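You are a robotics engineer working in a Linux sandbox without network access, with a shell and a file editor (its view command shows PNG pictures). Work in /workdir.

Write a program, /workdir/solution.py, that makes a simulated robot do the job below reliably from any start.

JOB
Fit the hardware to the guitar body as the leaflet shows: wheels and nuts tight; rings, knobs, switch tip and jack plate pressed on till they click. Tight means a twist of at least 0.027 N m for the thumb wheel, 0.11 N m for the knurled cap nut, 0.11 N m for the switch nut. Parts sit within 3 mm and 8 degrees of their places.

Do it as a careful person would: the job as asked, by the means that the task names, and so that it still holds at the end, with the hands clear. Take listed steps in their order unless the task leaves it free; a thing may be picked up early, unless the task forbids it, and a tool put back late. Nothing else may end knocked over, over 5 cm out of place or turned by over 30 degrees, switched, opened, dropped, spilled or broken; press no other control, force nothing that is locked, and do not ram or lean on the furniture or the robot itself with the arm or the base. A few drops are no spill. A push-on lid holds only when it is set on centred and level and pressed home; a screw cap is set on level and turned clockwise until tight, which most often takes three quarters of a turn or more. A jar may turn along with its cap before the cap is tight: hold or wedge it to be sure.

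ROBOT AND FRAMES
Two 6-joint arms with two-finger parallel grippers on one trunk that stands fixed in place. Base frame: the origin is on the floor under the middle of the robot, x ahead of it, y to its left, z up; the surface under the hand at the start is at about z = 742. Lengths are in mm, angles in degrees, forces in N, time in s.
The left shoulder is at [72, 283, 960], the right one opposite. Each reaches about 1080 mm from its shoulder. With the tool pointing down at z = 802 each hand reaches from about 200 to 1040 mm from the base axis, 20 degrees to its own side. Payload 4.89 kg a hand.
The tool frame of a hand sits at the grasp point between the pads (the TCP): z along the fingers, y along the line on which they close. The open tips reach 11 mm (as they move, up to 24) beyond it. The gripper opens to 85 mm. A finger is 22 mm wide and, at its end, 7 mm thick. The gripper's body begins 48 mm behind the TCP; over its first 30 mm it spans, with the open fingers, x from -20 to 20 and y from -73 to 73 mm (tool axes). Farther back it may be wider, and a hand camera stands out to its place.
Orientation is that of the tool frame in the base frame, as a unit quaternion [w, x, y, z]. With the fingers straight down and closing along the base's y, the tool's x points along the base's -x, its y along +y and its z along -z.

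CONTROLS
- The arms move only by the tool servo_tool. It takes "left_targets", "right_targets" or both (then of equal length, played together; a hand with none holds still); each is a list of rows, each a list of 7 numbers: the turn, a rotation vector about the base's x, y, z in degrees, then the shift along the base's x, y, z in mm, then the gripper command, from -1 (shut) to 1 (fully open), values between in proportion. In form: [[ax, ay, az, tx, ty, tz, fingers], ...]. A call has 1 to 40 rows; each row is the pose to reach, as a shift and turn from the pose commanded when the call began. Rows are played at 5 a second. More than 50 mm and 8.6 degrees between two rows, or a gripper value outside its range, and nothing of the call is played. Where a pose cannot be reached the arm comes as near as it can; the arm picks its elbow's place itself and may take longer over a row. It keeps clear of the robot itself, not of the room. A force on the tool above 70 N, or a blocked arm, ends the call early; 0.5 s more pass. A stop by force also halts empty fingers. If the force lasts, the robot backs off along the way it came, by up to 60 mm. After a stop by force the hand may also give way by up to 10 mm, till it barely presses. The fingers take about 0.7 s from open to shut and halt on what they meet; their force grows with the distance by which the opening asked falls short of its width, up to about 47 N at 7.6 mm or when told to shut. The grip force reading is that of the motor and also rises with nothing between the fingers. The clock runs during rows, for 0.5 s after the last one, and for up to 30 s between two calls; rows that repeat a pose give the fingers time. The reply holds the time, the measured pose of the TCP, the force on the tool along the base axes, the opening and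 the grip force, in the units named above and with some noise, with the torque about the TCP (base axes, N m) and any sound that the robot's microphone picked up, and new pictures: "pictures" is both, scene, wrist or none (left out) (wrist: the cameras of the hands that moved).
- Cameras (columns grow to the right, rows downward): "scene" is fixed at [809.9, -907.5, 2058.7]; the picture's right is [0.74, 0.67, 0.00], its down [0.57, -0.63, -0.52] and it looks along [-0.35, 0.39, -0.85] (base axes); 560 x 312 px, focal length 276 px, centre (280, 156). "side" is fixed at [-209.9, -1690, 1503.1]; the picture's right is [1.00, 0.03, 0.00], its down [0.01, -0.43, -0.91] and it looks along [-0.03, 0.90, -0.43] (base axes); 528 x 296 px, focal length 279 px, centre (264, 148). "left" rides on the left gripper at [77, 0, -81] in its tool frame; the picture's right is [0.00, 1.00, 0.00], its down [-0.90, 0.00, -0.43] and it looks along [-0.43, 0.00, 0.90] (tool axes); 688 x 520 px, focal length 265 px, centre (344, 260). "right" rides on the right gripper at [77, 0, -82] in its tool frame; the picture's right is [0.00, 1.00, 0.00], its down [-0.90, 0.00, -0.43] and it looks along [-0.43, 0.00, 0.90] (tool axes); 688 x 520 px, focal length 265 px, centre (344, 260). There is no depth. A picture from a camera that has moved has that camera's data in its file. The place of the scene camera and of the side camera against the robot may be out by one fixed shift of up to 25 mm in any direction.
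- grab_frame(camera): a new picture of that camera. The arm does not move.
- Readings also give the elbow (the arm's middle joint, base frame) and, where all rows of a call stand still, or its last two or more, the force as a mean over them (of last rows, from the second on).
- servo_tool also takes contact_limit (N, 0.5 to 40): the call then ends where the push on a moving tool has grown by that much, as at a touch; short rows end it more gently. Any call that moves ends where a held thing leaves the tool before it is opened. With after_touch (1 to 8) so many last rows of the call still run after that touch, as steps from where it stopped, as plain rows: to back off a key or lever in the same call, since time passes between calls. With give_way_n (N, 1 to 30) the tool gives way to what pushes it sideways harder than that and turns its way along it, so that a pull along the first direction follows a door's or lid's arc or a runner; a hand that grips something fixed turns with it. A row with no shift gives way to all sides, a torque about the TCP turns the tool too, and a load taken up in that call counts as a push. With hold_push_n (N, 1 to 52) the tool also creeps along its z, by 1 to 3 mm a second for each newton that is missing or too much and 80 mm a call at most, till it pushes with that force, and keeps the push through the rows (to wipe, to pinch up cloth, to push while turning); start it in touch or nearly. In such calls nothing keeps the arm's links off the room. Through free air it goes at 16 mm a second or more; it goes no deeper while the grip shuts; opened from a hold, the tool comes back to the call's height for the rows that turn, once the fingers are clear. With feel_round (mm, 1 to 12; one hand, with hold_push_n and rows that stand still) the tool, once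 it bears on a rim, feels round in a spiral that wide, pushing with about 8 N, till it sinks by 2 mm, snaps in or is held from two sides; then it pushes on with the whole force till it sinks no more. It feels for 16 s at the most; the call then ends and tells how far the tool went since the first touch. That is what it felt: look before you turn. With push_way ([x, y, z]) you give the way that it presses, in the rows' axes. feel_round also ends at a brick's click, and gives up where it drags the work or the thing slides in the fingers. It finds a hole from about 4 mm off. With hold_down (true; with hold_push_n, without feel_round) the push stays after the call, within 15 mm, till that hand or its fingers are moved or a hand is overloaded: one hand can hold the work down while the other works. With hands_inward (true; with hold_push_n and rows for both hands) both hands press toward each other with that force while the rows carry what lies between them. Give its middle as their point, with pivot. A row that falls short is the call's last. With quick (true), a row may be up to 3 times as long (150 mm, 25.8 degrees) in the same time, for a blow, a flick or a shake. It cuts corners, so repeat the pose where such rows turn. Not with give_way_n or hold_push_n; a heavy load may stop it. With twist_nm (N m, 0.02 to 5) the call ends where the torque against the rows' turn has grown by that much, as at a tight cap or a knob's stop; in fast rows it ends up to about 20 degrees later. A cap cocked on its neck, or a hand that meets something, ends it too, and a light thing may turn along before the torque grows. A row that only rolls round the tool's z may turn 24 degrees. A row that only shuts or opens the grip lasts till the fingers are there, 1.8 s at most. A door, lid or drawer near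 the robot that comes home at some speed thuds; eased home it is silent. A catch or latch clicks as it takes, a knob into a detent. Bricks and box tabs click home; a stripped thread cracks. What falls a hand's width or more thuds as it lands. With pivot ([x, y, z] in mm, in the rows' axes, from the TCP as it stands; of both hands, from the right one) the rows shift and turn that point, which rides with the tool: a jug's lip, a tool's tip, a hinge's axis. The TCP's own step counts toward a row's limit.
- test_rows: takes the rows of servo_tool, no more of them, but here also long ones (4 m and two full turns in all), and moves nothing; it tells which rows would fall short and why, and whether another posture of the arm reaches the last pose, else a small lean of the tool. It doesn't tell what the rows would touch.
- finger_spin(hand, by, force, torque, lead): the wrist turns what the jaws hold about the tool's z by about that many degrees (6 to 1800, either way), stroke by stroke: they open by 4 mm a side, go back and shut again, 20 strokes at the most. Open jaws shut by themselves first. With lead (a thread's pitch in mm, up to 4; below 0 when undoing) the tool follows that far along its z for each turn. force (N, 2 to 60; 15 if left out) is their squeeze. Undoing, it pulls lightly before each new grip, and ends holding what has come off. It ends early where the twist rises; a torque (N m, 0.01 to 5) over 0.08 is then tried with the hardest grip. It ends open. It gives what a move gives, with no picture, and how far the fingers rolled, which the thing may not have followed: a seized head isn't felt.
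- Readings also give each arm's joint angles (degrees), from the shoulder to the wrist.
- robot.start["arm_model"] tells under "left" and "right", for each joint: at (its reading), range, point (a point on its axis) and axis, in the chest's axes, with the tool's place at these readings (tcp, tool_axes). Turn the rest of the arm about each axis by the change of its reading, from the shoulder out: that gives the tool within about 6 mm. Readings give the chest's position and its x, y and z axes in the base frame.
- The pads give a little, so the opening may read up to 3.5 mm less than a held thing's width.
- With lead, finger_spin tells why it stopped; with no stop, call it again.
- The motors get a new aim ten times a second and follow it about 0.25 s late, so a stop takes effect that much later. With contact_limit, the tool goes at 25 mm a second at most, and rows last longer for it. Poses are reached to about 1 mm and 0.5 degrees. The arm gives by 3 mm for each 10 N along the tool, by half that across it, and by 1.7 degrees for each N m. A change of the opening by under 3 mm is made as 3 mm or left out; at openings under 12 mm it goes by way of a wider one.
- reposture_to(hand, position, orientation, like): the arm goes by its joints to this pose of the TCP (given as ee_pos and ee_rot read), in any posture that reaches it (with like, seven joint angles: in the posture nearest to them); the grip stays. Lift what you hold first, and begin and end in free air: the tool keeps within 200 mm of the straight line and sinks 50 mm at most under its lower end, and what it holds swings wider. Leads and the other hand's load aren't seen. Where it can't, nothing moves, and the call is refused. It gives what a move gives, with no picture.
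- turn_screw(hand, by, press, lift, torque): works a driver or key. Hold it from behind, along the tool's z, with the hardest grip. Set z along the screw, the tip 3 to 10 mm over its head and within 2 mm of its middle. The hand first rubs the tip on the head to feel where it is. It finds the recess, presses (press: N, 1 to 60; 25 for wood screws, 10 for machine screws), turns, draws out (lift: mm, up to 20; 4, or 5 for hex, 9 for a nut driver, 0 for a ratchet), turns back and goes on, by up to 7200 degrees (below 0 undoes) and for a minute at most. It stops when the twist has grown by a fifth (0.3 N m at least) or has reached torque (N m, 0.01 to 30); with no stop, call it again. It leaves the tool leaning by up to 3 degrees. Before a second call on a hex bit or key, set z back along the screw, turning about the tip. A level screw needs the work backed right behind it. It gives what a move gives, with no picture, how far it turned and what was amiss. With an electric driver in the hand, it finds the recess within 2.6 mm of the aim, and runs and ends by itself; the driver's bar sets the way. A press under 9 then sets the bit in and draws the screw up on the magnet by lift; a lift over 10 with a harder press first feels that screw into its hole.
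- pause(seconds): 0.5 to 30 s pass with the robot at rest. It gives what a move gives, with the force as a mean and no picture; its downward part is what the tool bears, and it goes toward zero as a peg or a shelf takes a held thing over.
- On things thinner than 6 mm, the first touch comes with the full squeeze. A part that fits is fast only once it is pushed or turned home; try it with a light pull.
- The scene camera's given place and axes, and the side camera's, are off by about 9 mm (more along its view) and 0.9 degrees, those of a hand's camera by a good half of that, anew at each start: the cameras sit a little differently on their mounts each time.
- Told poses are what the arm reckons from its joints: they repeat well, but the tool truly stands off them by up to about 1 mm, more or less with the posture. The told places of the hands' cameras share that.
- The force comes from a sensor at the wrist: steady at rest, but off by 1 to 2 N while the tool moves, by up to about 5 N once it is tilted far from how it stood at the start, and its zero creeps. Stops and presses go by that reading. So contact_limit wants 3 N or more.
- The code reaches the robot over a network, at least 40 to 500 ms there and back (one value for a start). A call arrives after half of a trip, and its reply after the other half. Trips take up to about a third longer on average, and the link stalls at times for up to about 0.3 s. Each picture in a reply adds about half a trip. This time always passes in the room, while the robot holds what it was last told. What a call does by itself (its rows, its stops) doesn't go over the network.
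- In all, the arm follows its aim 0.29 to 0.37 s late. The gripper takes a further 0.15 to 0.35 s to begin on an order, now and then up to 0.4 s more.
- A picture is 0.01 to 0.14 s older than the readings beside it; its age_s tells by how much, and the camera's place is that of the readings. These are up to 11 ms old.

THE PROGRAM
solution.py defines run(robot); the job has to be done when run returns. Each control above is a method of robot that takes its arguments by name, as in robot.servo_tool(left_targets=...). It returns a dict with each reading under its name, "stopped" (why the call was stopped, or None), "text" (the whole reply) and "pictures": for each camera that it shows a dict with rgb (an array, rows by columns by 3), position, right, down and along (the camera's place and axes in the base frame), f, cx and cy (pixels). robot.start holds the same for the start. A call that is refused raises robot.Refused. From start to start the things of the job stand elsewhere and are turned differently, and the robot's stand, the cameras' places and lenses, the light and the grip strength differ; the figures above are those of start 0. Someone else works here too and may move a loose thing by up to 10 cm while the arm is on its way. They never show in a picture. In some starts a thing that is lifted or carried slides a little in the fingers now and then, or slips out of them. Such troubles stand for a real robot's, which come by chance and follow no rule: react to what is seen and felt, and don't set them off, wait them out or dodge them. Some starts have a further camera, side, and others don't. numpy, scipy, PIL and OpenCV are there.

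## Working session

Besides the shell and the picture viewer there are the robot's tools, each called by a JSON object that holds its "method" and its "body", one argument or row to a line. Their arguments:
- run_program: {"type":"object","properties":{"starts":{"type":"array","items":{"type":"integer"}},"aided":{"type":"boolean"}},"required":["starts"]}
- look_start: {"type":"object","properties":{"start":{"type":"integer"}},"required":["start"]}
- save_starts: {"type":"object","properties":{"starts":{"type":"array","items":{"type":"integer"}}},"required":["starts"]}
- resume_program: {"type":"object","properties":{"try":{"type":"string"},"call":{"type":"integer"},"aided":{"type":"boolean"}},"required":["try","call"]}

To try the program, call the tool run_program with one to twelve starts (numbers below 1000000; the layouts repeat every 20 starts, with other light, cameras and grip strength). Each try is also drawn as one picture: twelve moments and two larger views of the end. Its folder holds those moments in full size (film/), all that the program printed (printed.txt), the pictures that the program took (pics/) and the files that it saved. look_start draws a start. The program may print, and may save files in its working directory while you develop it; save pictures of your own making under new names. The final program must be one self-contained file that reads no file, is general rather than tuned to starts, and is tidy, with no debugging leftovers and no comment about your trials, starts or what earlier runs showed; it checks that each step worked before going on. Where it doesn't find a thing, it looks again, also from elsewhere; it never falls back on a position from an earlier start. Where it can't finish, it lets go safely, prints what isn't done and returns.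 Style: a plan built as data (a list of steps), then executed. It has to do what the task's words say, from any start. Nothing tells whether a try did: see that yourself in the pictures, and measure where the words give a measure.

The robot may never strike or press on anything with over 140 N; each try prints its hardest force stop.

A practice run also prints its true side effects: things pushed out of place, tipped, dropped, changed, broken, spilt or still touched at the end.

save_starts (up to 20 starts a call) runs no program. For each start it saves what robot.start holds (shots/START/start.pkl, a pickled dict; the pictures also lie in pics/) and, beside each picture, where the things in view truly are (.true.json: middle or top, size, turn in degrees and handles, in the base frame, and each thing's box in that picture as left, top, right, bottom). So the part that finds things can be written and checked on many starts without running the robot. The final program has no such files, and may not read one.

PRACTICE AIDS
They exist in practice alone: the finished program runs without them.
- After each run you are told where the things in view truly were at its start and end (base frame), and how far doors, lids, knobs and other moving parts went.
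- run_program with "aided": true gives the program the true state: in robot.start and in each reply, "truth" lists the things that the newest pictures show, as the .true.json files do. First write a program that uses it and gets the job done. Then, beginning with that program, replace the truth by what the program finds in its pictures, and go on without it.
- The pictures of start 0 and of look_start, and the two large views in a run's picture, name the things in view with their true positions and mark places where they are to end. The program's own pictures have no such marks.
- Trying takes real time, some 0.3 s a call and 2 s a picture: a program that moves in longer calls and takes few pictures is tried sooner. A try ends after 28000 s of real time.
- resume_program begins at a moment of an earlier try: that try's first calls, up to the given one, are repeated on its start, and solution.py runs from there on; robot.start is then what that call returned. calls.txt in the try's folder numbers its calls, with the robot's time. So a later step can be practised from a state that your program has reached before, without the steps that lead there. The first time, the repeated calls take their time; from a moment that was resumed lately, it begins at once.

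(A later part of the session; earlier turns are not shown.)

```bash
cd /workdir; cat src/60_bench.py src/70_grasp.py
```

```text
# ---------------------------------------------------------------- the bench

class Part:
    """A part of the plan: its pose if that is known, where it was last seen, and what has been done with it."""

    def __init__(self, step, shape, home):
        self.step, self.shape, self.name = step, shape, step.kind.name
        self.put(home, bool(step.kind.rack))
        self.fitted, self.attempts, self.rolled, self.tried, self.missed = False, 0, 0, [], []

    def put(self, frame, is_sure=True):
        self.pose, self.last_seen = frame if is_sure else None, apply(frame, self.shape.middle)

    def lose(self):
        """Forgets the pose, since the part was not to be had there."""
        self.pose = None
        self.missed.append(self.last_seen)

    def doubt(self, point):
        return 0.07 * sum(length(point - miss) < 15 for miss in self.missed)


class Bench:
    """What is known of the bench, and the hands' ways over it."""

    def __init__(self, robot):
        self.robot = robot
        self.arms = [Arm(robot, side) for side in ('right', 'left')]
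        self.workers, self.parts = [], []
        self.scale, self.body, self.board = USUAL_SCALE, None, None

    def set_body(self, body, scale):
        """Takes the body, as it lies at the start, for the measure of the whole bench."""
        self.body, self.scale = body, scale
        self.board = shift(*body[:3, 3]) @ turn(Z * heading(body)) @ shift(-0.4, 4 * scale, -BODY_THICKNESS * scale)

    def home(self, step):
        """The pose of the step's part where it is kept."""
        return self.board @ shift(*self.scale * np.array([*step.home, -min([0] + [p.low for p in step.kind.rack])]))

    def is_racked(self, part):
        is_known = bool(part.step.kind.rack) and part.pose is not None
        return is_known and length((part.pose - self.home(part.step))[:3, 3]) < 5

    def place(self, step, height):
        """The pose of the step's part over its place on the body, with its foot at that height."""
        return self.body @ shift(*self.scale * np.array([*step.place, height])) @ turn(90 * Z)

    def misfit(self, part):
        """How far the part is beside its place and above its seat, and by how much it is turned from it."""
        local = inverse(self.place(part.step, part.step.seat)) @ part.pose
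        period = 360 / (part.step.kind.turns or 360)
        turned = abs((heading(local) + period / 2) % period - period / 2)
        return length(local[:2, 3]), local[2, 3], max(lean(local), turned)

    def things(self, without=None):
        """The corners of the pins, racks and known parts, leaving out one part and whatever it is threaded on."""
        solids = [(self.body @ scaling(self.scale), pin) for pin in BODY_PINS]
        for part in self.parts:
            solids.append((self.home(part.step) @ scaling(self.scale), part.step.kind.rack))
            if part.pose is not None and part is not without:
                solids.append((part.pose, part.shape.filled))
        things = [apply(frame, prism.corners()) for frame, prisms in solids for prism in prisms]
        return [thing for thing in things if not without or length((thing.mean(0) - without.last_seen)[:2]) > 3]

    def furniture(self, prisms):
        table = self.board @ shift(z=BOARD.low * self.scale)
        return [apply(table, prism.corners()) for prism in prisms]

    def landmarks(self):
        """The corners of all that a search might mistake for a part."""
        *loops, jack_hole = (apply(self.body, self.scale * loop) for loop in body_loops())
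        edges = [loop[k:k + 5] for loop in loops for k in range(0, len(loop), 4)]
        return self.things() + self.furniture(EASEL) + edges + [jack_hole]

    def lookalikes(self):
        """The landmarks, less those broad ones that a missing part could lie on and be told from."""
        missing = [part.shape for part in self.parts if part.pose is None]
        doubles = [apply(part.pose, part.shape.hull) for part in self.parts
                   if part.pose is not None and part.shape in missing]
        return doubles + self.furniture(EASEL) + [thing for thing in self.landmarks() if np.ptp(thing, 0).max() < 50]

    def relief(self, without=None):
        return Relief(self.board, self.body, self.scale, self.things(without) + self.furniture(EASEL + NEIGHBOURS))

    def pitfalls(self, points):
        """How many of the points lie where a part that slipped would be hard to get back."""
        on_body, on_table = (apply(inverse(frame), points) * (1, 1, 0) - Z for frame in (self.body, self.board))
        filled = [part.step.place for part in self.parts if part.fitted]
        risks = [cavity.distance(on_body / self.scale) < 22 for cavity in CAVITIES if cavity[5:7] not in filled]
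        risks += [np.abs(on_table[:, 1]) > TABLE.half_y - 45, on_table[:, 0] < TABLE.x - TABLE.half_x + 70,
                  (on_table[:, 0] > 115) & (np.abs(on_table[:, 1]) < 230)]
        return np.any(risks, axis=0).sum()

    def route(self, arm, goal, margin):
        """Poses that lead the hand to the goal, over or round whatever stands on the way."""
        relief = self.relief()
        start, end = arm.aim[:3, 3], goal[:3, 3]
        load = apply(arm.hold, arm.part.shape.points) if arm.part else np.empty((0, 3))
        width = max(arm.width, arm.fingers)
        best = (np.inf, None)
        for berth, bulge in itertools.product((20, 8), (0, 50, -50, 100, -100, 160, -160, 240, -240)):
            distance, risk = np.hypot(length(end - start), 2.2 * bulge), 10 * (20 - berth)
            if distance + risk > best[0]:
                continue
            turns = arm.turning(arm.aim, goal, int(distance / (1.5 * margin + 6)) + 1)
            share = np.linspace(0, 1, len(turns))[:, None]
            line = start + share * (end - start) + bulge * np.sin(np.pi * share) * unit(np.cross(Z, end - start))
            path = [pose(frame[:3, :3], point) for frame, point in zip(turns, line)]
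            rise = [margin - relief.room(np.vstack([arm.body_points(tool, width), apply(tool, load)]), margin, berth)
                    for tool in path]
            apart = np.abs(np.subtract.outer(*[np.arange(len(path))] * 2))
            rise = np.max(np.maximum(rise - 25 * np.maximum(apart - 1, 0), 0), axis=1)
            path = [nudged(tool, Z * up) for tool, up in zip(path, rise)]
            slack = min(map(arm.slack, path))
            cost = length(np.diff([start, *(tool[:3, 3] for tool in path), end], axis=0)).sum()
            cost += risk + 5 * max(25 - slack, 0) + (50 * self.pitfalls(line) if arm.part else 0)
            if cost < best[0] and slack > min(arm.slack(arm.aim), 0) - 5:
                best = cost, path[:1] * (2 if rise[0] else 0) + path[1:] + (path[-1:] + [goal]) * bool(rise[-1])
        if best[1] is None:
            raise Trouble(f'the {arm.side} hand has no way there')
        return best[1]

    def travel(self, arm, goal, margin=20):
        for other in self.arms:
            if other is not arm:
                self.park(other)
        if arm.follow(self.route(arm, goal, margin), 20 if arm.part else 40, rest=2):
            raise Trouble(f'the {arm.side} hand was stopped on its way: {arm.stopped}')

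    def park(self, arm):
        """Takes the hand out of the way, high on its own side."""
        goal = pose(FINGERS_DOWN[:3, :3], (450, np.copysign(560, arm.base[1]), self.board[2, 3] + 300))
        if length((goal - arm.aim)[:3, 3]) > 40:
            arm.follow(self.route(arm, goal, 20))

    def vantage(self, arm, point, height, roll, tilt=0, leeway=150):
        """A free pose of the hand about that high over the point, or None."""
        relief = self.relief()
        span = np.arange(-leeway, leeway + 1, 25)
        offsets = np.reshape([grid(span, span, rise) for rise in (0, 30, 60)], (-1, 3))
        for offset in sorted(offsets[length(offsets) <= leeway], key=length):
            tool = shift(*(point + offset + Z * height)) @ FINGERS_DOWN
            tool = tool @ turn(Z * (roll - arm.posture(tool)[1])) @ shift(z=height) @ turn(X * tilt) @ shift(z=-height)
            if arm.slack(tool) > 10 and relief.room(arm.body_points(tool, OPEN), 20, 20) > 20:
                return tool
        return None

    def views(self, arm, point, stances):
        """Pictures of the point from those stances, each a height, a roll and perhaps a tilt, that the arm reaches."""
        views = []
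        for stance in stances:
            tool = self.vantage(arm, point, *stance)
            if tool is not None:
                arm.fingers = OPEN
                self.travel(arm, tool)
                views.append(arm.look())
        return views

    def listen_anew(self):
        for arm in self.arms:
            arm.heard = ''

    def has_clicked(self):
        return any('snap' in arm.heard for arm in self.arms)

    def nearest_worker(self, point):
        return min(self.workers, key=lambda arm: length(point - arm.base))


# ---------------------------------------------------------------- choosing a grasp

# hold:   the part's pose in the hand
# bite:   how far the pads overlap the part
# direct: whether the part can be fitted without being set down first
Grasp = namedtuple('Grasp', 'cost arm tool hold width opening bite direct')

# How close the fingers come to other things, how much wider than the part they open, and what that costs.
ELBOW_ROOM = [(4, 14, 0), (1, 9, 4), (1, 5, 12)]

# How the hand may lean: about the line on which it closes, and across that.
Leanings = namedtuple('Leanings', 'pitches sways')
FEW_LEANINGS = Leanings(np.linspace(-45, 45, 7), (0, 12, -12))
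MANY_LEANINGS = Leanings(np.linspace(-45, 45, 13), (0, 6, -6, 12, -12, 18, -18))


def closing_ways(shape, up):
    """The directions, in the part's frame, along which the fingers might close on it."""
    first = 0 if shape.kind.turns else np.degrees(np.arctan2(up[1], up[0])) + 90
    ways = [turn(Z * (first + step))[:3, 0] for step in range(0, 180, 180 // (shape.kind.turns or 12))] + [Z]
    return [side * way for way in ways for side in (1, -1)
            if abs(way @ up) < 0.6 and np.ptp(shape.hull @ way) < OPEN - 8]


def grips(shape, up, pitches, is_wall):
    """Ways to set the fingertips about a part or a wall of it: each a cost, their pose in its frame, and the shape."""
    for closing in closing_ways(shape, up):
        down = unit(closing * (closing @ up) - up)
        approaches = [(20 + abs(pitch) / 10, apply(turn(closing * pitch), down)) for pitch in pitches]
        if abs(closing[2]) < 0.5 and angle(up, Z) < 50:
            approaches.append((0, -Z))
        for cost, approach in approaches:
            sideways = np.cross(closing, approach)
            half_length, half_depth = (np.ptp(shape.hull @ way) / 2 for way in (sideways, approach))
            depths = (min(half_depth, 6), 5 - half_depth) if cost else (shape.middle[2] - shape.tips,)
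            for offset, depth in itertools.product(7 * np.arange(-6, 7), depths):
                if abs(offset) < (half_length + 6 if shape.kind.turns and not is_wall else 8):
                    tips = shape.middle + offset * sideways + depth * approach
                    yield cost + abs(offset) / 2 + 15 * is_wall, pose(np.c_[sideways, closing, approach], tips), shape


def bite(shape, closing, hold, width):
    """How far the lesser of the two pads overlaps its side of the part."""
    points, across = apply(hold, shape.skin), (shape.skin - shape.middle) @ closing
    inside = np.minimum(11 - np.abs(points[:, 0]), tip_depth(width) - points[:, 2])
    return min(inside[side * across > width / 2 - 0.8].max(initial=-9) for side in (1, -1))


def is_alike(tool, other):
    between = inverse(tool) @ other
    return length(between[:3, 3]) < 10 and abs(between[1, 1]) > 0.9 and between[2, 2] > 0.99


def choose_grasp(bench, part, arms, leanings=FEW_LEANINGS):
    """The best way for one of these arms to take the part, or None."""
    relief, shape, best, least = bench.relief(part), part.shape, None, np.inf
    sways = [0] if bench.is_racked(part) else leanings.sways
    least_bite = 0.9 if shape.kind is WASHER else 0.55
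    options = [grip for piece in [shape, *shape.walls]
               for grip in grips(piece, part.pose[2, :3], leanings.pitches, piece is not shape)]
    for (cost, tips, piece), arm, sway in itertools.product(sorted(options, key=lambda grip: grip[0]), arms, sways):
        cost += abs(sway) + 3 * (arm is not bench.nearest_worker(part.last_seen))
        if cost >= least:
            continue
        width = np.ptp(piece.hull @ tips[:3, 1])
        deepest = part.pose @ tips @ turn(X * sway) @ shift(z=-tip_depth(width))
        if min(arm.slack(deepest), arm.slack(nudged(deepest, 25 * Z))) < 0:
            continue
        for margin, play, price in ELBOW_ROOM:
            opening = min(width + play, OPEN)
            back = max(0.4 - hand_room(relief, arm, deepest, (width, opening), margin), 0) / -deepest[2, 2]
            tool, hold = deepest @ shift(z=-back), shift(z=back + tip_depth(width)) @ inverse(tips)
            overlap = bite(piece, tips[:3, 1], inverse(tool) @ part.pose, width)
            share = overlap / np.clip(0.7 * shape.thickness, 3.3, 4)
            total = cost + price + 100 * max(1 - share, 0) + back / 2 + abs(arm.posture(tool)[1]) / 60
            total += 25 * sum(is_alike(tool, other) for other in part.tried)
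            if share < least_bite or total >= least or any(
                    hand_room(relief, arm, tool @ shift(z=-way), (opening,), margin) < 0 for way in (0, 8, 16, 28)):
                continue
            direct = piece is shape and not sway and placing(bench, relief, arm, part, hold) is not None
            total += 0 if direct else 30 + rightings(shape, tool, hold, width)[0][0]
            if total < least:
                best, least = Grasp(total, arm, tool, hold, width, opening, overlap, direct), total
    return best


def hand_room(relief, arm, tool, widths, margin):
    return min(relief.room(arm.body_points(tool, width), margin, 20 if margin > 1 else 8) for width in widths)


def overhang(shape, hold):
    """How far beside the middle of the pads the middle of the held part lies."""
    return abs(apply(hold, shape.middle)[0])


def placing(bench, relief, arm, part, hold):
    """How the part, held so, is best turned about its z on its place; None if the hand can't bring it there."""
    step, shape = part.step, part.shape
    by_corners = shape.kind.turns and np.abs(hold[1, :shape.kind.turns // 2]).max() < 0.99
    if angle(hold[:3, 2], -Z) > 14 or by_corners or overhang(shape, hold) > 30:
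        return None
    options, may_fall = [], np.clip(step.meets - step.seat - 3, 0, 7) * (step.finish != 'screw')
    for yaw in np.arange(0, 360, 360 / (shape.kind.turns or 12)):
        tool = bench.place(step, step.seat) @ turn(Z * yaw) @ inverse(hold)
        rooms = [hand_room(relief, arm, tool, (shape.across, shape.across + 7), margin) for margin in (1, 4)]
        if min(arm.slack(tool), arm.slack(nudged(tool, 40 * Z))) > 0 and rooms[0] > -may_fall:
            wanted = SCREWING_ROLL if step.finish == 'screw' else 0
            options.append((abs(arm.posture(tool)[1] - wanted) + 20 * (rooms[0] - rooms[1]), yaw))
    return turn(Z * min(options)[1]) if options else None


def needs_gap(shape, hold):
    """Whether the part is too long to be righted by its ends, so that a finger has to come out from under it."""
    return shape.kind in (TAILPIECE, BRIDGE) and angle(hold[:3, 2], -Z) > 60


def rightings(shape, tool, hold, width):
    """Ways to lean the hand so that the part ends more upright once it is let go, with their costs, the best first."""
    apart, over_gap = angle(hold[:3, 2], -Z), needs_gap(shape, hold)
    axis = unit(np.cross(-Z, hold[:3, 2])) if apart < 170 else X if over_gap else -Y
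    slants = np.unique(np.minimum(np.arange(0, 66 if over_gap else 56, 5), apart))
    options = []
    for leaning in [pose(tool[:3, :3])] + [FINGERS_DOWN @ turn(-axis * slant) for slant in slants]:
        frame = leaning @ hold
        hand_low = min((hand_points(round(opening)) @ leaning[2, :3]).min() for opening in (width, width + 5))
        part_low = apply(frame, shape.hull)[:, 2].min()
        fall = 0 if over_gap else max(part_low - hand_low, 0)
        quarters = np.searchsorted((35, 137), angle(frame[2, :3] / np.ptp(shape.hull, axis=0), Z))
        settled = shape.across / 2 if quarters == 1 else shape.middle[2]
        tumble = max(fall + apply(frame, shape.middle)[2] - part_low - settled - 7, 0)
        options.append((60 * quarters + 0.4 * abs(lean(frame) - 90 * quarters) + 3 * fall + 15 * tumble, leaning))
    return sorted(options, key=lambda option: option[0])


def stands(bench, relief, arm):
    """How the held part might be set down, the roomiest and nearest first: each a leaning, a point and a turn."""
    leanings = [leaning for _, leaning in rightings(arm.part.shape, arm.aim, arm.hold, arm.width)]
    if needs_gap(arm.part.shape, arm.hold):
        gaps = [bench.home(step)[:3, 3] for step in PLAN if step.kind in (TAILPIECE, BRIDGE)]
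        gaps.append(apply(bench.body, bench.scale * CAVITIES[0].y * Y))
        return itertools.product(leanings[:4], gaps, (0, 180, 15, -15, 165, 195))
    spots = apply(bench.board, grid(np.arange(-120, 121, 20), np.arange(-380, 381, 20), 0).reshape(-1, 3))
    crowding = sum(np.clip(relief.height(spots, margin) - spots[:, 2], 0, 50) for margin in (20, 40, 60, 80))
    spots = spots[np.argsort(crowding + 0.15 * length(spots - arm.aim[:3, 3]))]
    return itertools.product(leanings[:1], spots, range(0, 360, 45))


def free_spots(bench, arm):
    """Poses of the hand in which it can set its part down where it can be taken up again."""
    part, relief = arm.part, bench.relief()
    place = bench.place(part.step, part.step.seat + 25) @ FINGERS_DOWN
    fitters = [worker for worker in bench.workers if worker.slack(place) > 0]
    berth = 5 if needs_gap(part.shape, arm.hold) else 20
    for leaning, spot, yaw in stands(bench, relief, arm):
        lengthwise = (inverse(bench.board) @ leaning @ arm.hold)[:2, 1]
        tool = turn(Z * (yaw + np.degrees(np.arctan2(*lengthwise)))) @ leaning
        points = apply(tool @ arm.hold, part.shape.points)
        centre = (points.mean(0) + tool[:3, 2] * tip_depth(arm.width)) / 2
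        offset = spot - (*centre[:2], points[:, 2].min())
        tool, points = nudged(tool, offset), points + offset
        is_level = relief.ground(spot + 1.5 * (points - spot)).min() > bench.board[2, 3] - 1
        if not is_level or relief.height(points, berth).max() > spot[2] + 1:
            continue
        again = pose(FINGERS_DOWN[:3, :3], spot + 25 * Z)
        if any(each.slack(again) > 20 and hand_room(relief, each, again, (50,), 8) > berth - 20 for each in fitters):
            if arm.slack(tool) > 20 and hand_room(relief, arm, nudged(tool, 15 * Z), (arm.width + 7,), 4) > 10:
                yield tool


def best_spot(bench, arm):
    """Of some free spots, the one from which the part is best taken up again."""
    def effort(tool):
        lying = copy.copy(arm.part)
        lying.put(lying.shape.squared(tool @ arm.hold))
        grasp = choose_grasp(bench, lying, [arm])
        return grasp.cost if grasp else np.inf

    tools = list(itertools.islice(free_spots(bench, arm), 6))
    if not tools:
        raise Trouble(f'there is no free spot for the {arm.part.name}')
    is_awkward = lean(tools[0] @ arm.hold) > 45 and not needs_gap(arm.part.shape, arm.hold)
    return min(tools, key=effort) if is_awkward else tools[0]


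def tracks(bench, relief, part):
    """Ways with one bend along which the part can be slid to where a hand gets at it, the nearest goal first."""
    start, feet = part.last_seen, apply(part.pose, part.shape.feet + part.shape.middle)
    if part.step.kind is WASHER:
        goals = [apply(frame, bench.scale * np.array(corner)) - start for frame, corner
                 in [(bench.body, BODY_CORNER), *zip(itertools.repeat(bench.board), BOARD_CORNERS)]]
    else:
        goals = [turn(Z * way)[:3, 0] * far for way in range(0, 360, 30) for far in (20, 40, 70)]
        goals = [goal for goal in goals if relief.clearance(feet + goal, 14) > -1]
    bends, shares = grid(*[np.arange(-180, 181, 15)] * 2, 0).reshape(-1, 1, 3), np.linspace(0, 1, 30)[:, None]
    for goal in sorted(np.reshape(goals, (-1, 3)) * (1, 1, 0), key=length)[:6]:
        ways = np.concatenate([bends * shares, bends + (goal - bends) * shares], axis=1)
        close, grazing = (relief.clearance(feet + ways[:, :, None], margin) < -1 for margin in (4, 0))
        walled = relief.height(start + ways, 24) > start[2] + 20
        costs = np.sum(length(np.diff(ways, axis=1)) * (1 + 3 * close + 3 * walled)[:, 1:], axis=1)
        barred = grazing & (length(ways) > 8) | (relief.ground(start + ways) < relief.ground(start) - 1)
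        yield from [ways[k] for k in np.argsort(costs) if not barred[k].any()][:2]


def choose_slide(bench, part):
    """An arm, the pose in which its shut fingers stand on the part, and a track along which they can slide it."""
    relief, arm = bench.relief(part), bench.nearest_worker(part.last_seen)
    top = (*part.last_seen[:2], apply(part.pose, part.shape.hull)[:, 2].max() + tip_depth(SHUT))
    lengthwise = np.degrees(np.arctan2(part.pose[1, 1], part.pose[0, 1]))
    for track, offset, yaw in itertools.product(tracks(bench, relief, part), (0, 8), range(0, 360, 30)):
        tool = shift(*top) @ turn(Z * (lengthwise + yaw)) @ FINGERS_DOWN @ shift(offset)
        if all(arm.slack(each) > 5 and hand_room(relief, arm, each, (SHUT,), 1) > 0
               for each in (nudged(tool, move) for move in [25 * Z, *track[::2], track[-1] + 25 * Z])):
            return arm, tool, track
    part.lose()
    raise Trouble(f'no hand can get at the {part.name}')
```

{"method": "run_program", "body": {
  "starts": [925,1100,1101,1102,1103,1104,1106,1107,1108,1109,1110,1111]
}}

```text
start 925: the program ran to its end; ended at 1950 s after 606 calls; force stops 0; side effects: none; picture: runs/026_start925/film.png
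truly, at the start (base frame, mm): white pickup middle [771.0, -426.0, 762.0], turned -156.0 degrees; black pickup middle [654.0, -345.0, 767.0], turned 102.0 degrees; wide silver pickup middle [543.0, -138.0, 760.0], turned -30.0 degrees; guitar bridge middle [608.0, -246.0, 766.0], turned -38.0 degrees; tailpiece middle [570.0, -216.0, 767.0], turned -38.0 degrees; switch washer middle [167.0, -720.0, 762.0], turned -128.0 degrees; narrow pickup ring middle [793.0, -315.0, 763.0], turned -38.0 degrees; narrow pickup ring middle [748.0, -281.0, 763.0], turned -38.0 degrees; wide pickup ring middle [698.0, -241.0, 763.0], turned -38.0 degrees; thumb wheel middle [242.0, -624.0, 763.0], turned -128.0 degrees; knurled cap nut middle [290.0, -662.0, 768.0], turned -128.0 degrees; thumb wheel middle [204.0, -672.0, 763.0], turned -128.0 degrees; knurled cap nut middle [252.0, -709.0, 768.0], turned -128.0 degrees; black knob middle [338.0, -699.0, 768.0], turned -128.0 degrees; black knob middle [300.0, -747.0, 768.0], turned -128.0 degrees; cream knob middle [385.0, -736.0, 768.0], turned -128.0 degrees
truly, at the end (base frame, mm): white pickup middle [436.0, -562.0, 791.0], turned 52.0 degrees; black pickup middle [467.0, -521.0, 791.0], turned 53.0 degrees; wide silver pickup middle [501.0, -476.0, 791.0], turned -127.0 degrees; guitar bridge middle [528.0, -441.0, 806.0], turned -127.0 degrees; tailpiece middle [552.0, -410.0, 803.0], turned -127.0 degrees; switch washer middle [371.0, -525.0, 794.0], turned -69.0 degrees; narrow pickup ring middle [436.0, -561.0, 796.0], turned -127.0 degrees; narrow pickup ring middle [467.0, -521.0, 796.0], turned -127.0 degrees; wide pickup ring middle [501.0, -477.0, 796.0], turned -127.0 degrees; thumb wheel middle [555.0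, -463.0, 799.0], turned -21.0 degrees; knurled cap nut middle [582.0, -434.0, 811.0], turned 156.0 degrees; thumb wheel middle [500.0, -421.0, 799.0], turned -23.0 degrees; knurled cap nut middle [521.0, -387.0, 811.0], turned -170.0 degrees; black knob middle [464.0, -389.0, 805.0], turned -97.0 degrees; black knob middle [437.0, -425.0, 805.0], turned -67.0 degrees; cream knob middle [452.0, -352.0, 805.0], turned -68.0 degrees
Trying again: the silver pickup slipped out of the hand.
Trying again: the silver pickup slipped out of the hand.
All parts are fitted.

start 1100: the program ran to its end; ended at 1927 s after 612 calls; force stops 0; side effects: none; picture: runs/026_start1100/film.png
truly, at the start (base frame, mm): white pickup middle [871.0, 343.0, 755.0], turned 14.0 degrees; black pickup middle [569.0, 362.0, 769.0], turned -46.0 degrees; wide silver pickup middle [482.0, 201.0, 762.0], turned -6.0 degrees; guitar bridge middle [602.0, 256.0, 768.0], turned 4.0 degrees; tailpiece middle [552.0, 253.0, 769.0], turned 4.0 degrees; switch washer middle [587.0, -412.0, 763.0], turned -86.0 degrees; narrow pickup ring middle [792.0, 328.0, 765.0], turned 4.0 degrees; narrow pickup ring middle [734.0, 325.0, 765.0], turned 4.0 degrees; wide pickup ring middle [668.0, 321.0, 765.0], turned 4.0 degrees; thumb wheel middle [579.0, -287.0, 765.0], turned -86.0 degrees; knurled cap nut middle [641.0, -283.0, 770.0], turned -86.0 degrees; thumb wheel middle [583.0, -350.0, 765.0], turned -86.0 degrees; knurled cap nut middle [645.0, -346.0, 770.0], turned -86.0 degrees; black knob middle [704.0, -279.0, 770.0], turned -86.0 degrees; black knob middle [708.0, -342.0, 770.0], turned -86.0 degrees; cream knob middle [767.0, -275.0, 770.0], turned -86.0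 degrees
truly, at the end (base frame, mm): white pickup middle [688.0, -105.0, 794.0], turned 94.0 degrees; black pickup middle [685.0, -54.0, 794.0], turned -86.0 degrees; wide silver pickup middle [681.0, 4.0, 794.0], turned 93.0 degrees; guitar bridge middle [678.0, 50.0, 809.0], turned 94.0 degrees; tailpiece middle [676.0, 90.0, 806.0], turned 94.0 degrees; switch washer middle [612.0, -121.0, 797.0], turned -56.0 degrees; narrow pickup ring middle [688.0, -105.0, 799.0], turned 94.0 degrees; narrow pickup ring middle [685.0, -53.0, 799.0], turned 94.0 degrees; wide pickup ring middle [681.0, 4.0, 799.0], turned 94.0 degrees; thumb wheel middle [714.0, 52.0, 801.0], turned -178.0 degrees; knurled cap nut middle [715.0, 93.0, 814.0], turned 15.0 degrees; thumb wheel middle [643.0, 47.0, 801.0], turned -149.0 degrees; black knob middle [593.0, 47.0, 808.0], turned -56.0 degrees; black knob middle [596.0, 1.0, 808.0], turned -56.0 degrees; cream knob middle [559.0, 68.0, 808.0], turned -56.0 degrees; cream knob middle [560.0, 22.0, 808.0], turned -54.0 degrees
All parts are fitted.

start 1101: the program ran to its end; ended at 1982 s after 614 calls; force stops 0; side effects: none; picture: runs/026_start1101/film.png
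truly, at the start (base frame, mm): white pickup middle [858.0, 256.0, 757.0], turned -94.0 degrees; black pickup middle [857.0, 175.0, 749.0], turned 7.0 degrees; wide silver pickup middle [547.0, 279.0, 763.0], turned 167.0 degrees; guitar bridge middle [593.0, 186.0, 762.0], turned -6.0 degrees; tailpiece middle [542.0, 191.0, 762.0], turned -6.0 degrees; switch washer middle [466.0, -486.0, 757.0], turned -96.0 degrees; narrow pickup ring middle [797.0, 228.0, 759.0], turned -6.0 degrees; narrow pickup ring middle [738.0, 234.0, 759.0], turned -6.0 degrees; wide pickup ring middle [671.0, 241.0, 759.0], turned -6.0 degrees; thumb wheel middle [479.0, -358.0, 759.0], turned -96.0 degrees; knurled cap nut middle [543.0, -365.0, 763.0], turned -96.0 degrees; thumb wheel middle [473.0, -422.0, 759.0], turned -96.0 degrees; knurled cap nut middle [537.0, -428.0, 763.0], turned -96.0 degrees; black knob middle [607.0, -371.0, 764.0], turned -96.0 degrees; black knob middle [601.0, -435.0, 764.0], turned -96.0 degrees; cream knob middle [671.0, -378.0, 764.0], turned -96.0 degrees
truly, at the end (base frame, mm): white pickup middle [619.0, -194.0, 788.0], turned -96.0 degrees; black pickup middle [625.0, -141.0, 788.0], turned 84.0 degrees; wide silver pickup middle [631.0, -82.0, 788.0], turned 84.0 degrees; guitar bridge middle [635.0, -35.0, 804.0], turned 84.0 degrees; tailpiece middle [640.0, 6.0, 801.0], turned 84.0 degrees; switch washer middle [540.0, -197.0, 791.0], turned -79.0 degrees; narrow pickup ring middle [619.0, -194.0, 793.0], turned -96.0 degrees; narrow pickup ring middle [624.0, -141.0, 793.0], turned -96.0 degrees; wide pickup ring middle [631.0, -82.0, 793.0], turned -96.0 degrees; thumb wheel middle [672.0, -39.0, 796.0], turned -156.0 degrees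; knurled cap nut middle [680.0, 2.0, 809.0], turned -28.0 degrees; thumb wheel middle [599.0, -32.0, 796.0], turned -158.0 degrees; black knob middle [549.0, -23.0, 803.0], turned -95.0 degrees; black knob middle [544.0, -71.0, 803.0], turned -65.0 degrees; cream knob middle [518.0, 4.0, 803.0], turned -66.0 degrees; cream knob middle [512.0, -43.0, 803.0], turned -34.0 degrees
All parts are fitted.

start 1102: the program ran to its end; ended at 2128 s after 615 calls; force stops 0; side effects: none; picture: runs/026_start1102/film.png
truly, at the start (base frame, mm): white pickup middle [586.0, 306.0, 761.0], turned -83.0 degrees; black pickup middle [474.0, 185.0, 748.0], turned 4.0 degrees; wide silver pickup middle [760.0, 182.0, 761.0], turned 66.0 degrees; guitar bridge middle [598.0, 202.0, 760.0], turned 1.0 degrees; tailpiece middle [550.0, 202.0, 761.0], turned 1.0 degrees; switch washer middle [553.0, -437.0, 756.0], turned -89.0 degrees; narrow pickup ring middle [783.0, 263.0, 757.0], turned 1.0 degrees; narrow pickup ring middle [728.0, 262.0, 757.0], turned 1.0 degrees; wide pickup ring middle [664.0, 262.0, 757.0], turned 1.0 degrees; thumb wheel middle [551.0, -316.0, 757.0], turned -89.0 degrees; knurled cap nut middle [611.0, -316.0, 762.0], turned -89.0 degrees; thumb wheel middle [552.0, -377.0, 757.0], turned -89.0 degrees; knurled cap nut middle [612.0, -376.0, 762.0], turned -89.0 degrees; black knob middle [671.0, -315.0, 763.0], turned -89.0 degrees; black knob middle [672.0, -375.0, 763.0], turned -89.0 degrees; cream knob middle [732.0, -314.0, 763.0], turned -89.0 degrees
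truly, at the end (base frame, mm): white pickup middle [664.0, -148.0, 785.0], turned -89.0 degrees; black pickup middle [662.0, -98.0, 785.0], turned 91.0 degrees; wide silver pickup middle [662.0, -43.0, 785.0], turned 90.0 degrees; guitar bridge middle [662.0, 2.0, 800.0], turned 91.0 degrees; tailpiece middle [661.0, 40.0, 797.0], turned 91.0 degrees; switch washer middle [590.0, -160.0, 788.0], turned -60.0 degrees; narrow pickup ring middle [663.0, -148.0, 790.0], turned 91.0 degrees; narrow pickup ring middle [663.0, -98.0, 790.0], turned 91.0 degrees; wide pickup ring middle [662.0, -42.0, 790.0], turned 90.0 degrees; thumb wheel middle [696.0, 2.0, 793.0], turned -75.0 degrees; knurled cap nut middle [699.0, 41.0, 805.0], turned 32.0 degrees; thumb wheel middle [627.0, 1.0, 793.0], turned -44.0 degrees; black knob middle [580.0, 3.0, 799.0], turned -89.0 degrees; black knob middle [581.0, -41.0, 799.0], turned -58.0 degrees; cream knob middle [549.0, 25.0, 799.0], turned -57.0 degrees; cream knob middle [547.0, -19.0, 799.0], turned -60.0 degrees
All parts are fitted.

start 1103: the program ran to its end; ended at 2223 s after 646 calls; force stops 0; side effects: none; picture: runs/026_start1103/film.png
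truly, at the start (base frame, mm): white pickup middle [992.0, 244.0, 748.0], turned -89.0 degrees; black pickup middle [583.0, 227.0, 744.0], turned -134.0 degrees; wide silver pickup middle [824.0, 218.0, 761.0], turned -151.0 degrees; guitar bridge middle [712.0, 267.0, 760.0], turned 4.0 degrees; tailpiece middle [664.0, 263.0, 761.0], turned 4.0 degrees; switch washer middle [700.0, -375.0, 756.0], turned -86.0 degrees; narrow pickup ring middle [894.0, 337.0, 757.0], turned 4.0 degrees; narrow pickup ring middle [838.0, 333.0, 757.0], turned 4.0 degrees; wide pickup ring middle [775.0, 329.0, 757.0], turned 4.0 degrees; thumb wheel middle [692.0, -255.0, 757.0], turned -86.0 degrees; knurled cap nut middle [752.0, -251.0, 762.0], turned -86.0 degrees; thumb wheel middle [696.0, -315.0, 757.0], turned -86.0 degrees; knurled cap nut middle [756.0, -311.0, 762.0], turned -86.0 degrees; black knob middle [812.0, -247.0, 762.0], turned -86.0 degrees; black knob middle [816.0, -307.0, 762.0], turned -86.0 degrees; cream knob middle [872.0, -243.0, 762.0], turned -86.0 degrees
truly, at the end (base frame, mm): white pickup middle [795.0, -80.0, 785.0], turned 94.0 degrees; black pickup middle [791.0, -30.0, 785.0], turned -85.0 degrees; wide silver pickup middle [787.0, 26.0, 785.0], turned -86.0 degrees; guitar bridge middle [784.0, 70.0, 800.0], turned 94.0 degrees; tailpiece middle [781.0, 109.0, 797.0], turned 94.0 degrees; switch washer middle [723.0, -96.0, 788.0], turned -55.0 degrees; narrow pickup ring middle [795.0, -79.0, 790.0], turned 95.0 degrees; narrow pickup ring middle [791.0, -30.0, 790.0], turned 94.0 degrees; wide pickup ring middle [787.0, 26.0, 790.0], turned 94.0 degrees; thumb wheel middle [818.0, 72.0, 792.0], turned 126.0 degrees; knurled cap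 nut middle [819.0, 111.0, 804.0], turned 158.0 degrees; thumb wheel middle [750.0, 67.0, 792.0], turned 158.0 degrees; black knob middle [702.0, 66.0, 798.0], turned -86.0 degrees; black knob middle [706.0, 22.0, 798.0], turned -70.0 degrees; cream knob middle [669.0, 86.0, 798.0], turned -55.0 degrees; cream knob middle [671.0, 41.0, 798.0], turned -55.0 degrees
All parts are fitted.

start 1104: the program ran to its end; ended at 2186 s after 674 calls; force stops 1, the hardest at 70 N; side effects: none; picture: runs/026_start1104/film.png
truly, at the start (base frame, mm): white pickup middle [850.0, 256.0, 747.0], turned 179.0 degrees; black pickup middle [714.0, 339.0, 742.0], turned 65.0 degrees; wide silver pickup middle [549.0, 288.0, 761.0], turned -41.0 degrees; guitar bridge middle [587.0, 198.0, 760.0], turned -3.0 degrees; tailpiece middle [536.0, 201.0, 761.0], turned -3.0 degrees; switch washer middle [491.0, -473.0, 755.0], turned -93.0 degrees; narrow pickup ring middle [787.0, 248.0, 757.0], turned -3.0 degrees; narrow pickup ring middle [728.0, 251.0, 757.0], turned -3.0 degrees; wide pickup ring middle [661.0, 255.0, 757.0], turned -3.0 degrees; thumb wheel middle [498.0, -346.0, 757.0], turned -93.0 degrees; knurled cap nut middle [561.0, -350.0, 761.0], turned -93.0 degrees; thumb wheel middle [494.0, -410.0, 757.0], turned -93.0 degrees; knurled cap nut middle [558.0, -413.0, 761.0], turned -93.0 degrees; black knob middle [625.0, -354.0, 762.0], turned -93.0 degrees; black knob middle [621.0, -417.0, 762.0], turned -93.0 degrees; cream knob middle [688.0, -357.0, 762.0], turned -93.0 degrees
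truly, at the end (base frame, mm): white pickup middle [629.0, -178.0, 786.0], turned -93.0 degrees; black pickup middle [632.0, -125.0, 786.0], turned 87.0 degrees; wide silver pickup middle [636.0, -66.0, 786.0], turned -93.0 degrees; guitar bridge middle [638.0, -20.0, 802.0], turned 87.0 degrees; tailpiece middle [640.0, 21.0, 799.0], turned 87.0 degrees; switch washer middle [551.0, -185.0, 789.0], turned -68.0 degrees; narrow pickup ring middle [629.0, -178.0, 791.0], turned -93.0 degrees; narrow pickup ring middle [632.0, -125.0, 791.0], turned -93.0 degrees; wide pickup ring middle [635.0, -66.0, 791.0], turned -93.0 degrees; thumb wheel middle [674.0, -22.0, 794.0], turned -165.0 degrees; knurled cap nut middle [681.0, 18.0, 806.0], turned -158.0 degrees; thumb wheel middle [602.0, -18.0, 794.0], turned -165.0 degrees; black knob middle [552.0, -12.0, 800.0], turned -93.0 degrees; black knob middle [549.0, -59.0, 800.0], turned -60.0 degrees; cream knob middle [520.0, 13.0, 800.0], turned -63.0 degrees; cream knob middle [516.0, -34.0, 800.0], turned -62.0 degrees
Trying again: the switch nut did not come tight.
All parts are fitted.

start 1106: the program ran to its end; ended at 2184 s after 640 calls; force stops 0; side effects: none; picture: runs/026_start1106/film.png
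truly, at the start (base frame, mm): white pickup middle [731.0, 379.0, 762.0], turned -139.0 degrees; black pickup middle [517.0, 165.0, 758.0], turned -12.0 degrees; wide silver pickup middle [590.0, 310.0, 776.0], turned -59.0 degrees; guitar bridge middle [645.0, 227.0, 775.0], turned 6.0 degrees; tailpiece middle [595.0, 222.0, 775.0], turned 6.0 degrees; switch washer middle [655.0, -437.0, 770.0], turned -84.0 degrees; narrow pickup ring middle [830.0, 306.0, 772.0], turned 6.0 degrees; narrow pickup ring middle [773.0, 300.0, 772.0], turned 6.0 degrees; wide pickup ring middle [707.0, 294.0, 772.0], turned 6.0 degrees; thumb wheel middle [642.0, -313.0, 772.0], turned -84.0 degrees; knurled cap nut middle [704.0, -306.0, 776.0], turned -84.0 degrees; thumb wheel middle [648.0, -375.0, 772.0], turned -84.0 degrees; knurled cap nut middle [710.0, -368.0, 776.0], turned -84.0 degrees; black knob middle [766.0, -300.0, 777.0], turned -84.0 degrees; black knob middle [772.0, -362.0, 777.0], turned -84.0 degrees; cream knob middle [828.0, -294.0, 777.0], turned -84.0 degrees
truly, at the end (base frame, mm): white pickup middle [742.0, -129.0, 801.0], turned -84.0 degrees; black pickup middle [737.0, -77.0, 801.0], turned 96.0 degrees; wide silver pickup middle [731.0, -20.0, 801.0], turned -84.0 degrees; guitar bridge middle [726.0, 25.0, 816.0], turned 96.0 degrees; tailpiece middle [722.0, 65.0, 813.0], turned 96.0 degrees; switch washer middle [667.0, -148.0, 803.0], turned -78.0 degrees; narrow pickup ring middle [742.0, -129.0, 805.0], turned 96.0 degrees; narrow pickup ring middle [737.0, -78.0, 805.0], turned 96.0 degrees; wide pickup ring middle [731.0, -20.0, 805.0], turned 96.0 degrees; thumb wheel middle [762.0, 28.0, 808.0], turned -20.0 degrees; knurled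 cap nut middle [762.0, 68.0, 820.0], turned 24.0 degrees; thumb wheel middle [691.0, 21.0, 808.0], turned 13.0 degrees; black knob middle [642.0, 19.0, 814.0], turned -84.0 degrees; black knob middle [647.0, -27.0, 814.0], turned -54.0 degrees; cream knob middle [608.0, 39.0, 814.0], turned -55.0 degrees; cream knob middle [610.0, -7.0, 814.0], turned -52.0 degrees
All parts are fitted.

start 1107: the program ran to its end; ended at 2155 s after 626 calls; force stops 1, the hardest at 70 N; side effects: none; picture: runs/026_start1107/film.png
truly, at the start (base frame, mm): white pickup middle [856.0, -361.0, 766.0], turned -158.0 degrees; black pickup middle [674.0, -55.0, 771.0], turned 39.0 degrees; wide silver pickup middle [773.0, -300.0, 771.0], turned -46.0 degrees; guitar bridge middle [691.0, -166.0, 770.0], turned -39.0 degrees; tailpiece middle [650.0, -134.0, 771.0], turned -39.0 degrees; switch washer middle [218.0, -665.0, 765.0], turned -129.0 degrees; narrow pickup ring middle [886.0, -241.0, 767.0], turned -39.0 degrees; narrow pickup ring middle [839.0, -204.0, 767.0], turned -39.0 degrees; wide pickup ring middle [785.0, -161.0, 767.0], turned -39.0 degrees; thumb wheel middle [299.0, -564.0, 767.0], turned -129.0 degrees; knurled cap nut middle [349.0, -605.0, 772.0], turned -129.0 degrees; thumb wheel middle [258.0, -615.0, 767.0], turned -129.0 degrees; knurled cap nut middle [309.0, -655.0, 772.0], turned -129.0 degrees; black knob middle [400.0, -645.0, 772.0], turned -129.0 degrees; black knob middle [359.0, -695.0, 772.0], turned -129.0 degrees; cream knob middle [410.0, -735.0, 772.0], turned -129.0 degrees
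truly, at the end (base frame, mm): white pickup middle [504.0, -500.0, 797.0], turned -128.0 degrees; black pickup middle [536.0, -459.0, 797.0], turned 52.0 degrees; wide silver pickup middle [573.0, -411.0, 797.0], turned -128.0 degrees; guitar bridge middle [602.0, -375.0, 813.0], turned -128.0 degrees; tailpiece middle [628.0, -342.0, 809.0], turned -129.0 degrees; switch washer middle [434.0, -462.0, 800.0], turned -91.0 degrees; narrow pickup ring middle [503.0, -500.0, 802.0], turned -128.0 degrees; narrow pickup ring middle [536.0, -458.0, 802.0], turned -128.0 degrees; wide pickup ring middle [573.0, -412.0, 802.0], turned -128.0 degrees; thumb wheel middle [631.0, -398.0, 804.0], turned -124.0 degrees; thumb wheel middle [574.0, -352.0, 804.0], turned -95.0 degrees; knurled cap nut middle [596.0, -317.0, 817.0], turned -44.0 degrees; black knob middle [536.0, -319.0, 811.0], turned -98.0 degrees; black knob middle [506.0, -356.0, 811.0], turned -99.0 degrees; cream knob middle [524.0, -279.0, 811.0], turned -98.0 degrees; cream knob middle [493.0, -315.0, 811.0], turned -69.0 degrees
Trying again: the cap nut went stiff before it could be down.
Trying again: the white pickup does not sit on its place.
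Trying again: the switch nut did not come tight.
All parts are fitted.

start 1108: the program ran to its end; ended at 2300 s after 598 calls; force stops 0; side effects: none; picture: runs/026_start1108/film.png
truly, at the start (base frame, mm): white pickup middle [821.0, 235.0, 758.0], turned 105.0 degrees; black pickup middle [890.0, 326.0, 745.0], turned 107.0 degrees; wide silver pickup middle [709.0, 209.0, 758.0], turned 3.0 degrees; guitar bridge middle [639.0, 250.0, 757.0], turned 3.0 degrees; tailpiece middle [590.0, 247.0, 758.0], turned 3.0 degrees; switch washer middle [619.0, -398.0, 752.0], turned -87.0 degrees; narrow pickup ring middle [824.0, 319.0, 754.0], turned 3.0 degrees; narrow pickup ring middle [768.0, 316.0, 754.0], turned 3.0 degrees; wide pickup ring middle [703.0, 313.0, 754.0], turned 3.0 degrees; thumb wheel middle [612.0, -277.0, 754.0], turned -87.0 degrees; knurled cap nut middle [673.0, -273.0, 759.0], turned -87.0 degrees; thumb wheel middle [616.0, -337.0, 754.0], turned -87.0 degrees; knurled cap nut middle [676.0, -334.0, 759.0], turned -87.0 degrees; black knob middle [734.0, -270.0, 759.0], turned -87.0 degrees; black knob middle [737.0, -331.0, 759.0], turned -87.0 degrees; cream knob middle [795.0, -267.0, 759.0], turned -87.0 degrees
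truly, at the end (base frame, mm): white pickup middle [719.0, -101.0, 782.0], turned 93.0 degrees; black pickup middle [716.0, -51.0, 782.0], turned 93.0 degrees; wide silver pickup middle [712.0, 5.0, 782.0], turned 93.0 degrees; guitar bridge middle [710.0, 50.0, 797.0], turned 93.0 degrees; tailpiece middle [708.0, 89.0, 794.0], turned 93.0 degrees; switch washer middle [645.0, -116.0, 785.0], turned -70.0 degrees; narrow pickup ring middle [719.0, -101.0, 787.0], turned 93.0 degrees; narrow pickup ring middle [716.0, -51.0, 787.0], turned 93.0 degrees; wide pickup ring middle [713.0, 5.0, 787.0], turned 93.0 degrees; thumb wheel middle [745.0, 51.0, 790.0], turned 96.0 degrees; knurled cap nut middle [746.0, 91.0, 802.0], turned 21.0 degrees; thumb wheel middle [676.0, 47.0, 790.0], turned -173.0 degrees; black knob middle [628.0, 47.0, 796.0], turned -86.0 degrees; black knob middle [630.0, 3.0, 796.0], turned -117.0 degrees; cream knob middle [595.0, 68.0, 796.0], turned -56.0 degrees; cream knob middle [595.0, 23.0, 796.0], turned -56.0 degrees
All parts are fitted.

start 1109: the program ran to its end; ended at 2100 s after 591 calls; force stops 0; side effects: none; picture: runs/026_start1109/film.png
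truly, at the start (base frame, mm): white pickup middle [815.0, 259.0, 765.0], turned 5.0 degrees; black pickup middle [888.0, 337.0, 752.0], turned -55.0 degrees; wide silver pickup middle [717.0, 233.0, 765.0], turned -51.0 degrees; guitar bridge middle [622.0, 288.0, 764.0], turned 5.0 degrees; tailpiece middle [573.0, 284.0, 765.0], turned 5.0 degrees; switch washer middle [623.0, -367.0, 759.0], turned -85.0 degrees; narrow pickup ring middle [806.0, 364.0, 761.0], turned 5.0 degrees; narrow pickup ring middle [750.0, 359.0, 761.0], turned 5.0 degrees; wide pickup ring middle [685.0, 353.0, 761.0], turned 5.0 degrees; thumb wheel middle [612.0, -244.0, 761.0], turned -85.0 degrees; knurled cap nut middle [674.0, -239.0, 766.0], turned -85.0 degrees; thumb wheel middle [618.0, -305.0, 761.0], turned -85.0 degrees; knurled cap nut middle [679.0, -300.0, 766.0], turned -85.0 degrees; black knob middle [735.0, -234.0, 766.0], turned -85.0 degrees; black knob middle [740.0, -295.0, 766.0], turned -85.0 degrees; cream knob middle [796.0, -228.0, 766.0], turned -85.0 degrees
truly, at the end (base frame, mm): white pickup middle [714.0, -64.0, 790.0], turned 95.0 degrees; black pickup middle [709.0, -14.0, 790.0], turned -85.0 degrees; wide silver pickup middle [704.0, 42.0, 790.0], turned -85.0 degrees; guitar bridge middle [700.0, 88.0, 805.0], turned 95.0 degrees; tailpiece middle [696.0, 127.0, 802.0], turned 95.0 degrees; switch washer middle [641.0, -83.0, 792.0], turned -56.0 degrees; narrow pickup ring middle [714.0, -65.0, 794.0], turned -85.0 degrees; narrow pickup ring middle [710.0, -14.0, 794.0], turned -85.0 degrees; wide pickup ring middle [704.0, 43.0, 794.0], turned -85.0 degrees; thumb wheel middle [735.0, 90.0, 797.0], turned 160.0 degrees; knurled cap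 nut middle [735.0, 130.0, 809.0], turned -125.0 degrees; thumb wheel middle [666.0, 84.0, 797.0], turned -167.0 degrees; black knob middle [617.0, 82.0, 803.0], turned -85.0 degrees; black knob middle [621.0, 37.0, 803.0], turned -54.0 degrees; cream knob middle [583.0, 102.0, 803.0], turned -55.0 degrees; cream knob middle [585.0, 57.0, 803.0], turned -53.0 degrees
All parts are fitted.

start 1110: the program ran to its end; ended at 2463 s after 701 calls; force stops 0; side effects: none; picture: runs/026_start1110/film.png
truly, at the start (base frame, mm): white pickup middle [858.0, 247.0, 750.0], turned -3.0 degrees; black pickup middle [881.0, 301.0, 754.0], turned -65.0 degrees; wide silver pickup middle [544.0, 371.0, 768.0], turned -16.0 degrees; guitar bridge middle [602.0, 269.0, 767.0], turned 0.0 degrees; tailpiece middle [553.0, 269.0, 767.0], turned 0.0 degrees; switch washer middle [550.0, -383.0, 762.0], turned -90.0 degrees; narrow pickup ring middle [792.0, 330.0, 764.0], turned 0.0 degrees; narrow pickup ring middle [735.0, 330.0, 764.0], turned 0.0 degrees; wide pickup ring middle [670.0, 329.0, 764.0], turned 0.0 degrees; thumb wheel middle [550.0, -260.0, 764.0], turned -90.0 degrees; knurled cap nut middle [611.0, -260.0, 768.0], turned -90.0 degrees; thumb wheel middle [550.0, -322.0, 764.0], turned -90.0 degrees; knurled cap nut middle [611.0, -321.0, 768.0], turned -90.0 degrees; black knob middle [672.0, -260.0, 769.0], turned -90.0 degrees; black knob middle [673.0, -321.0, 769.0], turned -90.0 degrees; cream knob middle [734.0, -259.0, 769.0], turned -90.0 degrees
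truly, at the end (base frame, mm): white pickup middle [662.0, -88.0, 792.0], turned 89.0 degrees; black pickup middle [662.0, -37.0, 792.0], turned -91.0 degrees; wide silver pickup middle [663.0, 19.0, 792.0], turned -91.0 degrees; guitar bridge middle [663.0, 65.0, 807.0], turned 89.0 degrees; tailpiece middle [663.0, 104.0, 804.0], turned 89.0 degrees; switch washer middle [587.0, -99.0, 795.0], turned -81.0 degrees; narrow pickup ring middle [662.0, -88.0, 797.0], turned -91.0 degrees; narrow pickup ring middle [662.0, -37.0, 797.0], turned -91.0 degrees; wide pickup ring middle [663.0, 20.0, 797.0], turned -90.0 degrees; thumb wheel middle [698.0, 64.0, 800.0], turned 122.0 degrees; knurled cap nut middle [702.0, 103.0, 812.0], turned -43.0 degrees; thumb wheel middle [628.0, 65.0, 800.0], turned 155.0 degrees; black knob middle [580.0, 68.0, 806.0], turned -91.0 degrees; black knob middle [579.0, 23.0, 806.0], turned -60.0 degrees; cream knob middle [548.0, 91.0, 806.0], turned -91.0 degrees; cream knob middle [546.0, 46.0, 806.0], turned -31.0 degrees
Trying again: the cap nut went stiff before it could be down.
Trying again: the hand met something on its way down to the white pickup.
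Trying again: the hand met something on its way down to the white pickup.
All parts are fitted.

start 1111: the program ran to its end; ended at 2471 s after 739 calls; force stops 0; side effects: none; picture: runs/026_start1111/film.png
truly, at the start (base frame, mm): white pickup middle [799.0, 316.0, 752.0], turned -51.0 degrees; black pickup middle [632.0, 113.0, 766.0], turned 73.0 degrees; wide silver pickup middle [840.0, 192.0, 752.0], turned -163.0 degrees; guitar bridge middle [579.0, 179.0, 765.0], turned -2.0 degrees; tailpiece middle [529.0, 181.0, 765.0], turned -2.0 degrees; switch washer middle [494.0, -475.0, 760.0], turned -92.0 degrees; narrow pickup ring middle [772.0, 230.0, 762.0], turned -2.0 degrees; narrow pickup ring middle [715.0, 233.0, 762.0], turned -2.0 degrees; wide pickup ring middle [650.0, 236.0, 762.0], turned -2.0 degrees; thumb wheel middle [499.0, -351.0, 762.0], turned -92.0 degrees; knurled cap nut middle [561.0, -354.0, 766.0], turned -92.0 degrees; thumb wheel middle [497.0, -413.0, 762.0], turned -92.0 degrees; knurled cap nut middle [558.0, -415.0, 766.0], turned -92.0 degrees; black knob middle [623.0, -356.0, 767.0], turned -92.0 degrees; black knob middle [620.0, -418.0, 767.0], turned -92.0 degrees; cream knob middle [685.0, -359.0, 767.0], turned -92.0 degrees
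truly, at the end (base frame, mm): white pickup middle [625.0, -184.0, 790.0], turned -92.0 degrees; black pickup middle [626.0, -133.0, 790.0], turned 88.0 degrees; wide silver pickup middle [629.0, -76.0, 790.0], turned -92.0 degrees; guitar bridge middle [630.0, -31.0, 806.0], turned 88.0 degrees; tailpiece middle [632.0, 9.0, 803.0], turned 88.0 degrees; switch washer middle [549.0, -193.0, 793.0], turned -63.0 degrees; narrow pickup ring middle [625.0, -184.0, 795.0], turned -92.0 degrees; narrow pickup ring middle [627.0, -133.0, 795.0], turned 88.0 degrees; wide pickup ring middle [629.0, -76.0, 795.0], turned 88.0 degrees; thumb wheel middle [666.0, -33.0, 798.0], turned -32.0 degrees; knurled cap nut middle [671.0, 7.0, 810.0], turned 28.0 degrees; thumb wheel middle [595.0, -30.0, 798.0], turned -95.0 degrees; knurled cap nut middle [593.0, 10.0, 810.0], turned 41.0 degrees; black knob middle [545.0, -71.0, 804.0], turned -62.0 degrees; switch nut middle [549.0, -193.0, 797.0], turned 170.0 degrees; switch tip middle [549.0, -193.0, 814.0], turned -62.0 degrees
Trying again: the narrow ring slipped out of the hand.
Trying again: the narrow ring slipped out of the hand.
Trying again: the jack plate slipped out of the hand.
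Trying again: the cream knob slipped out of the hand.
All parts are fitted.
```

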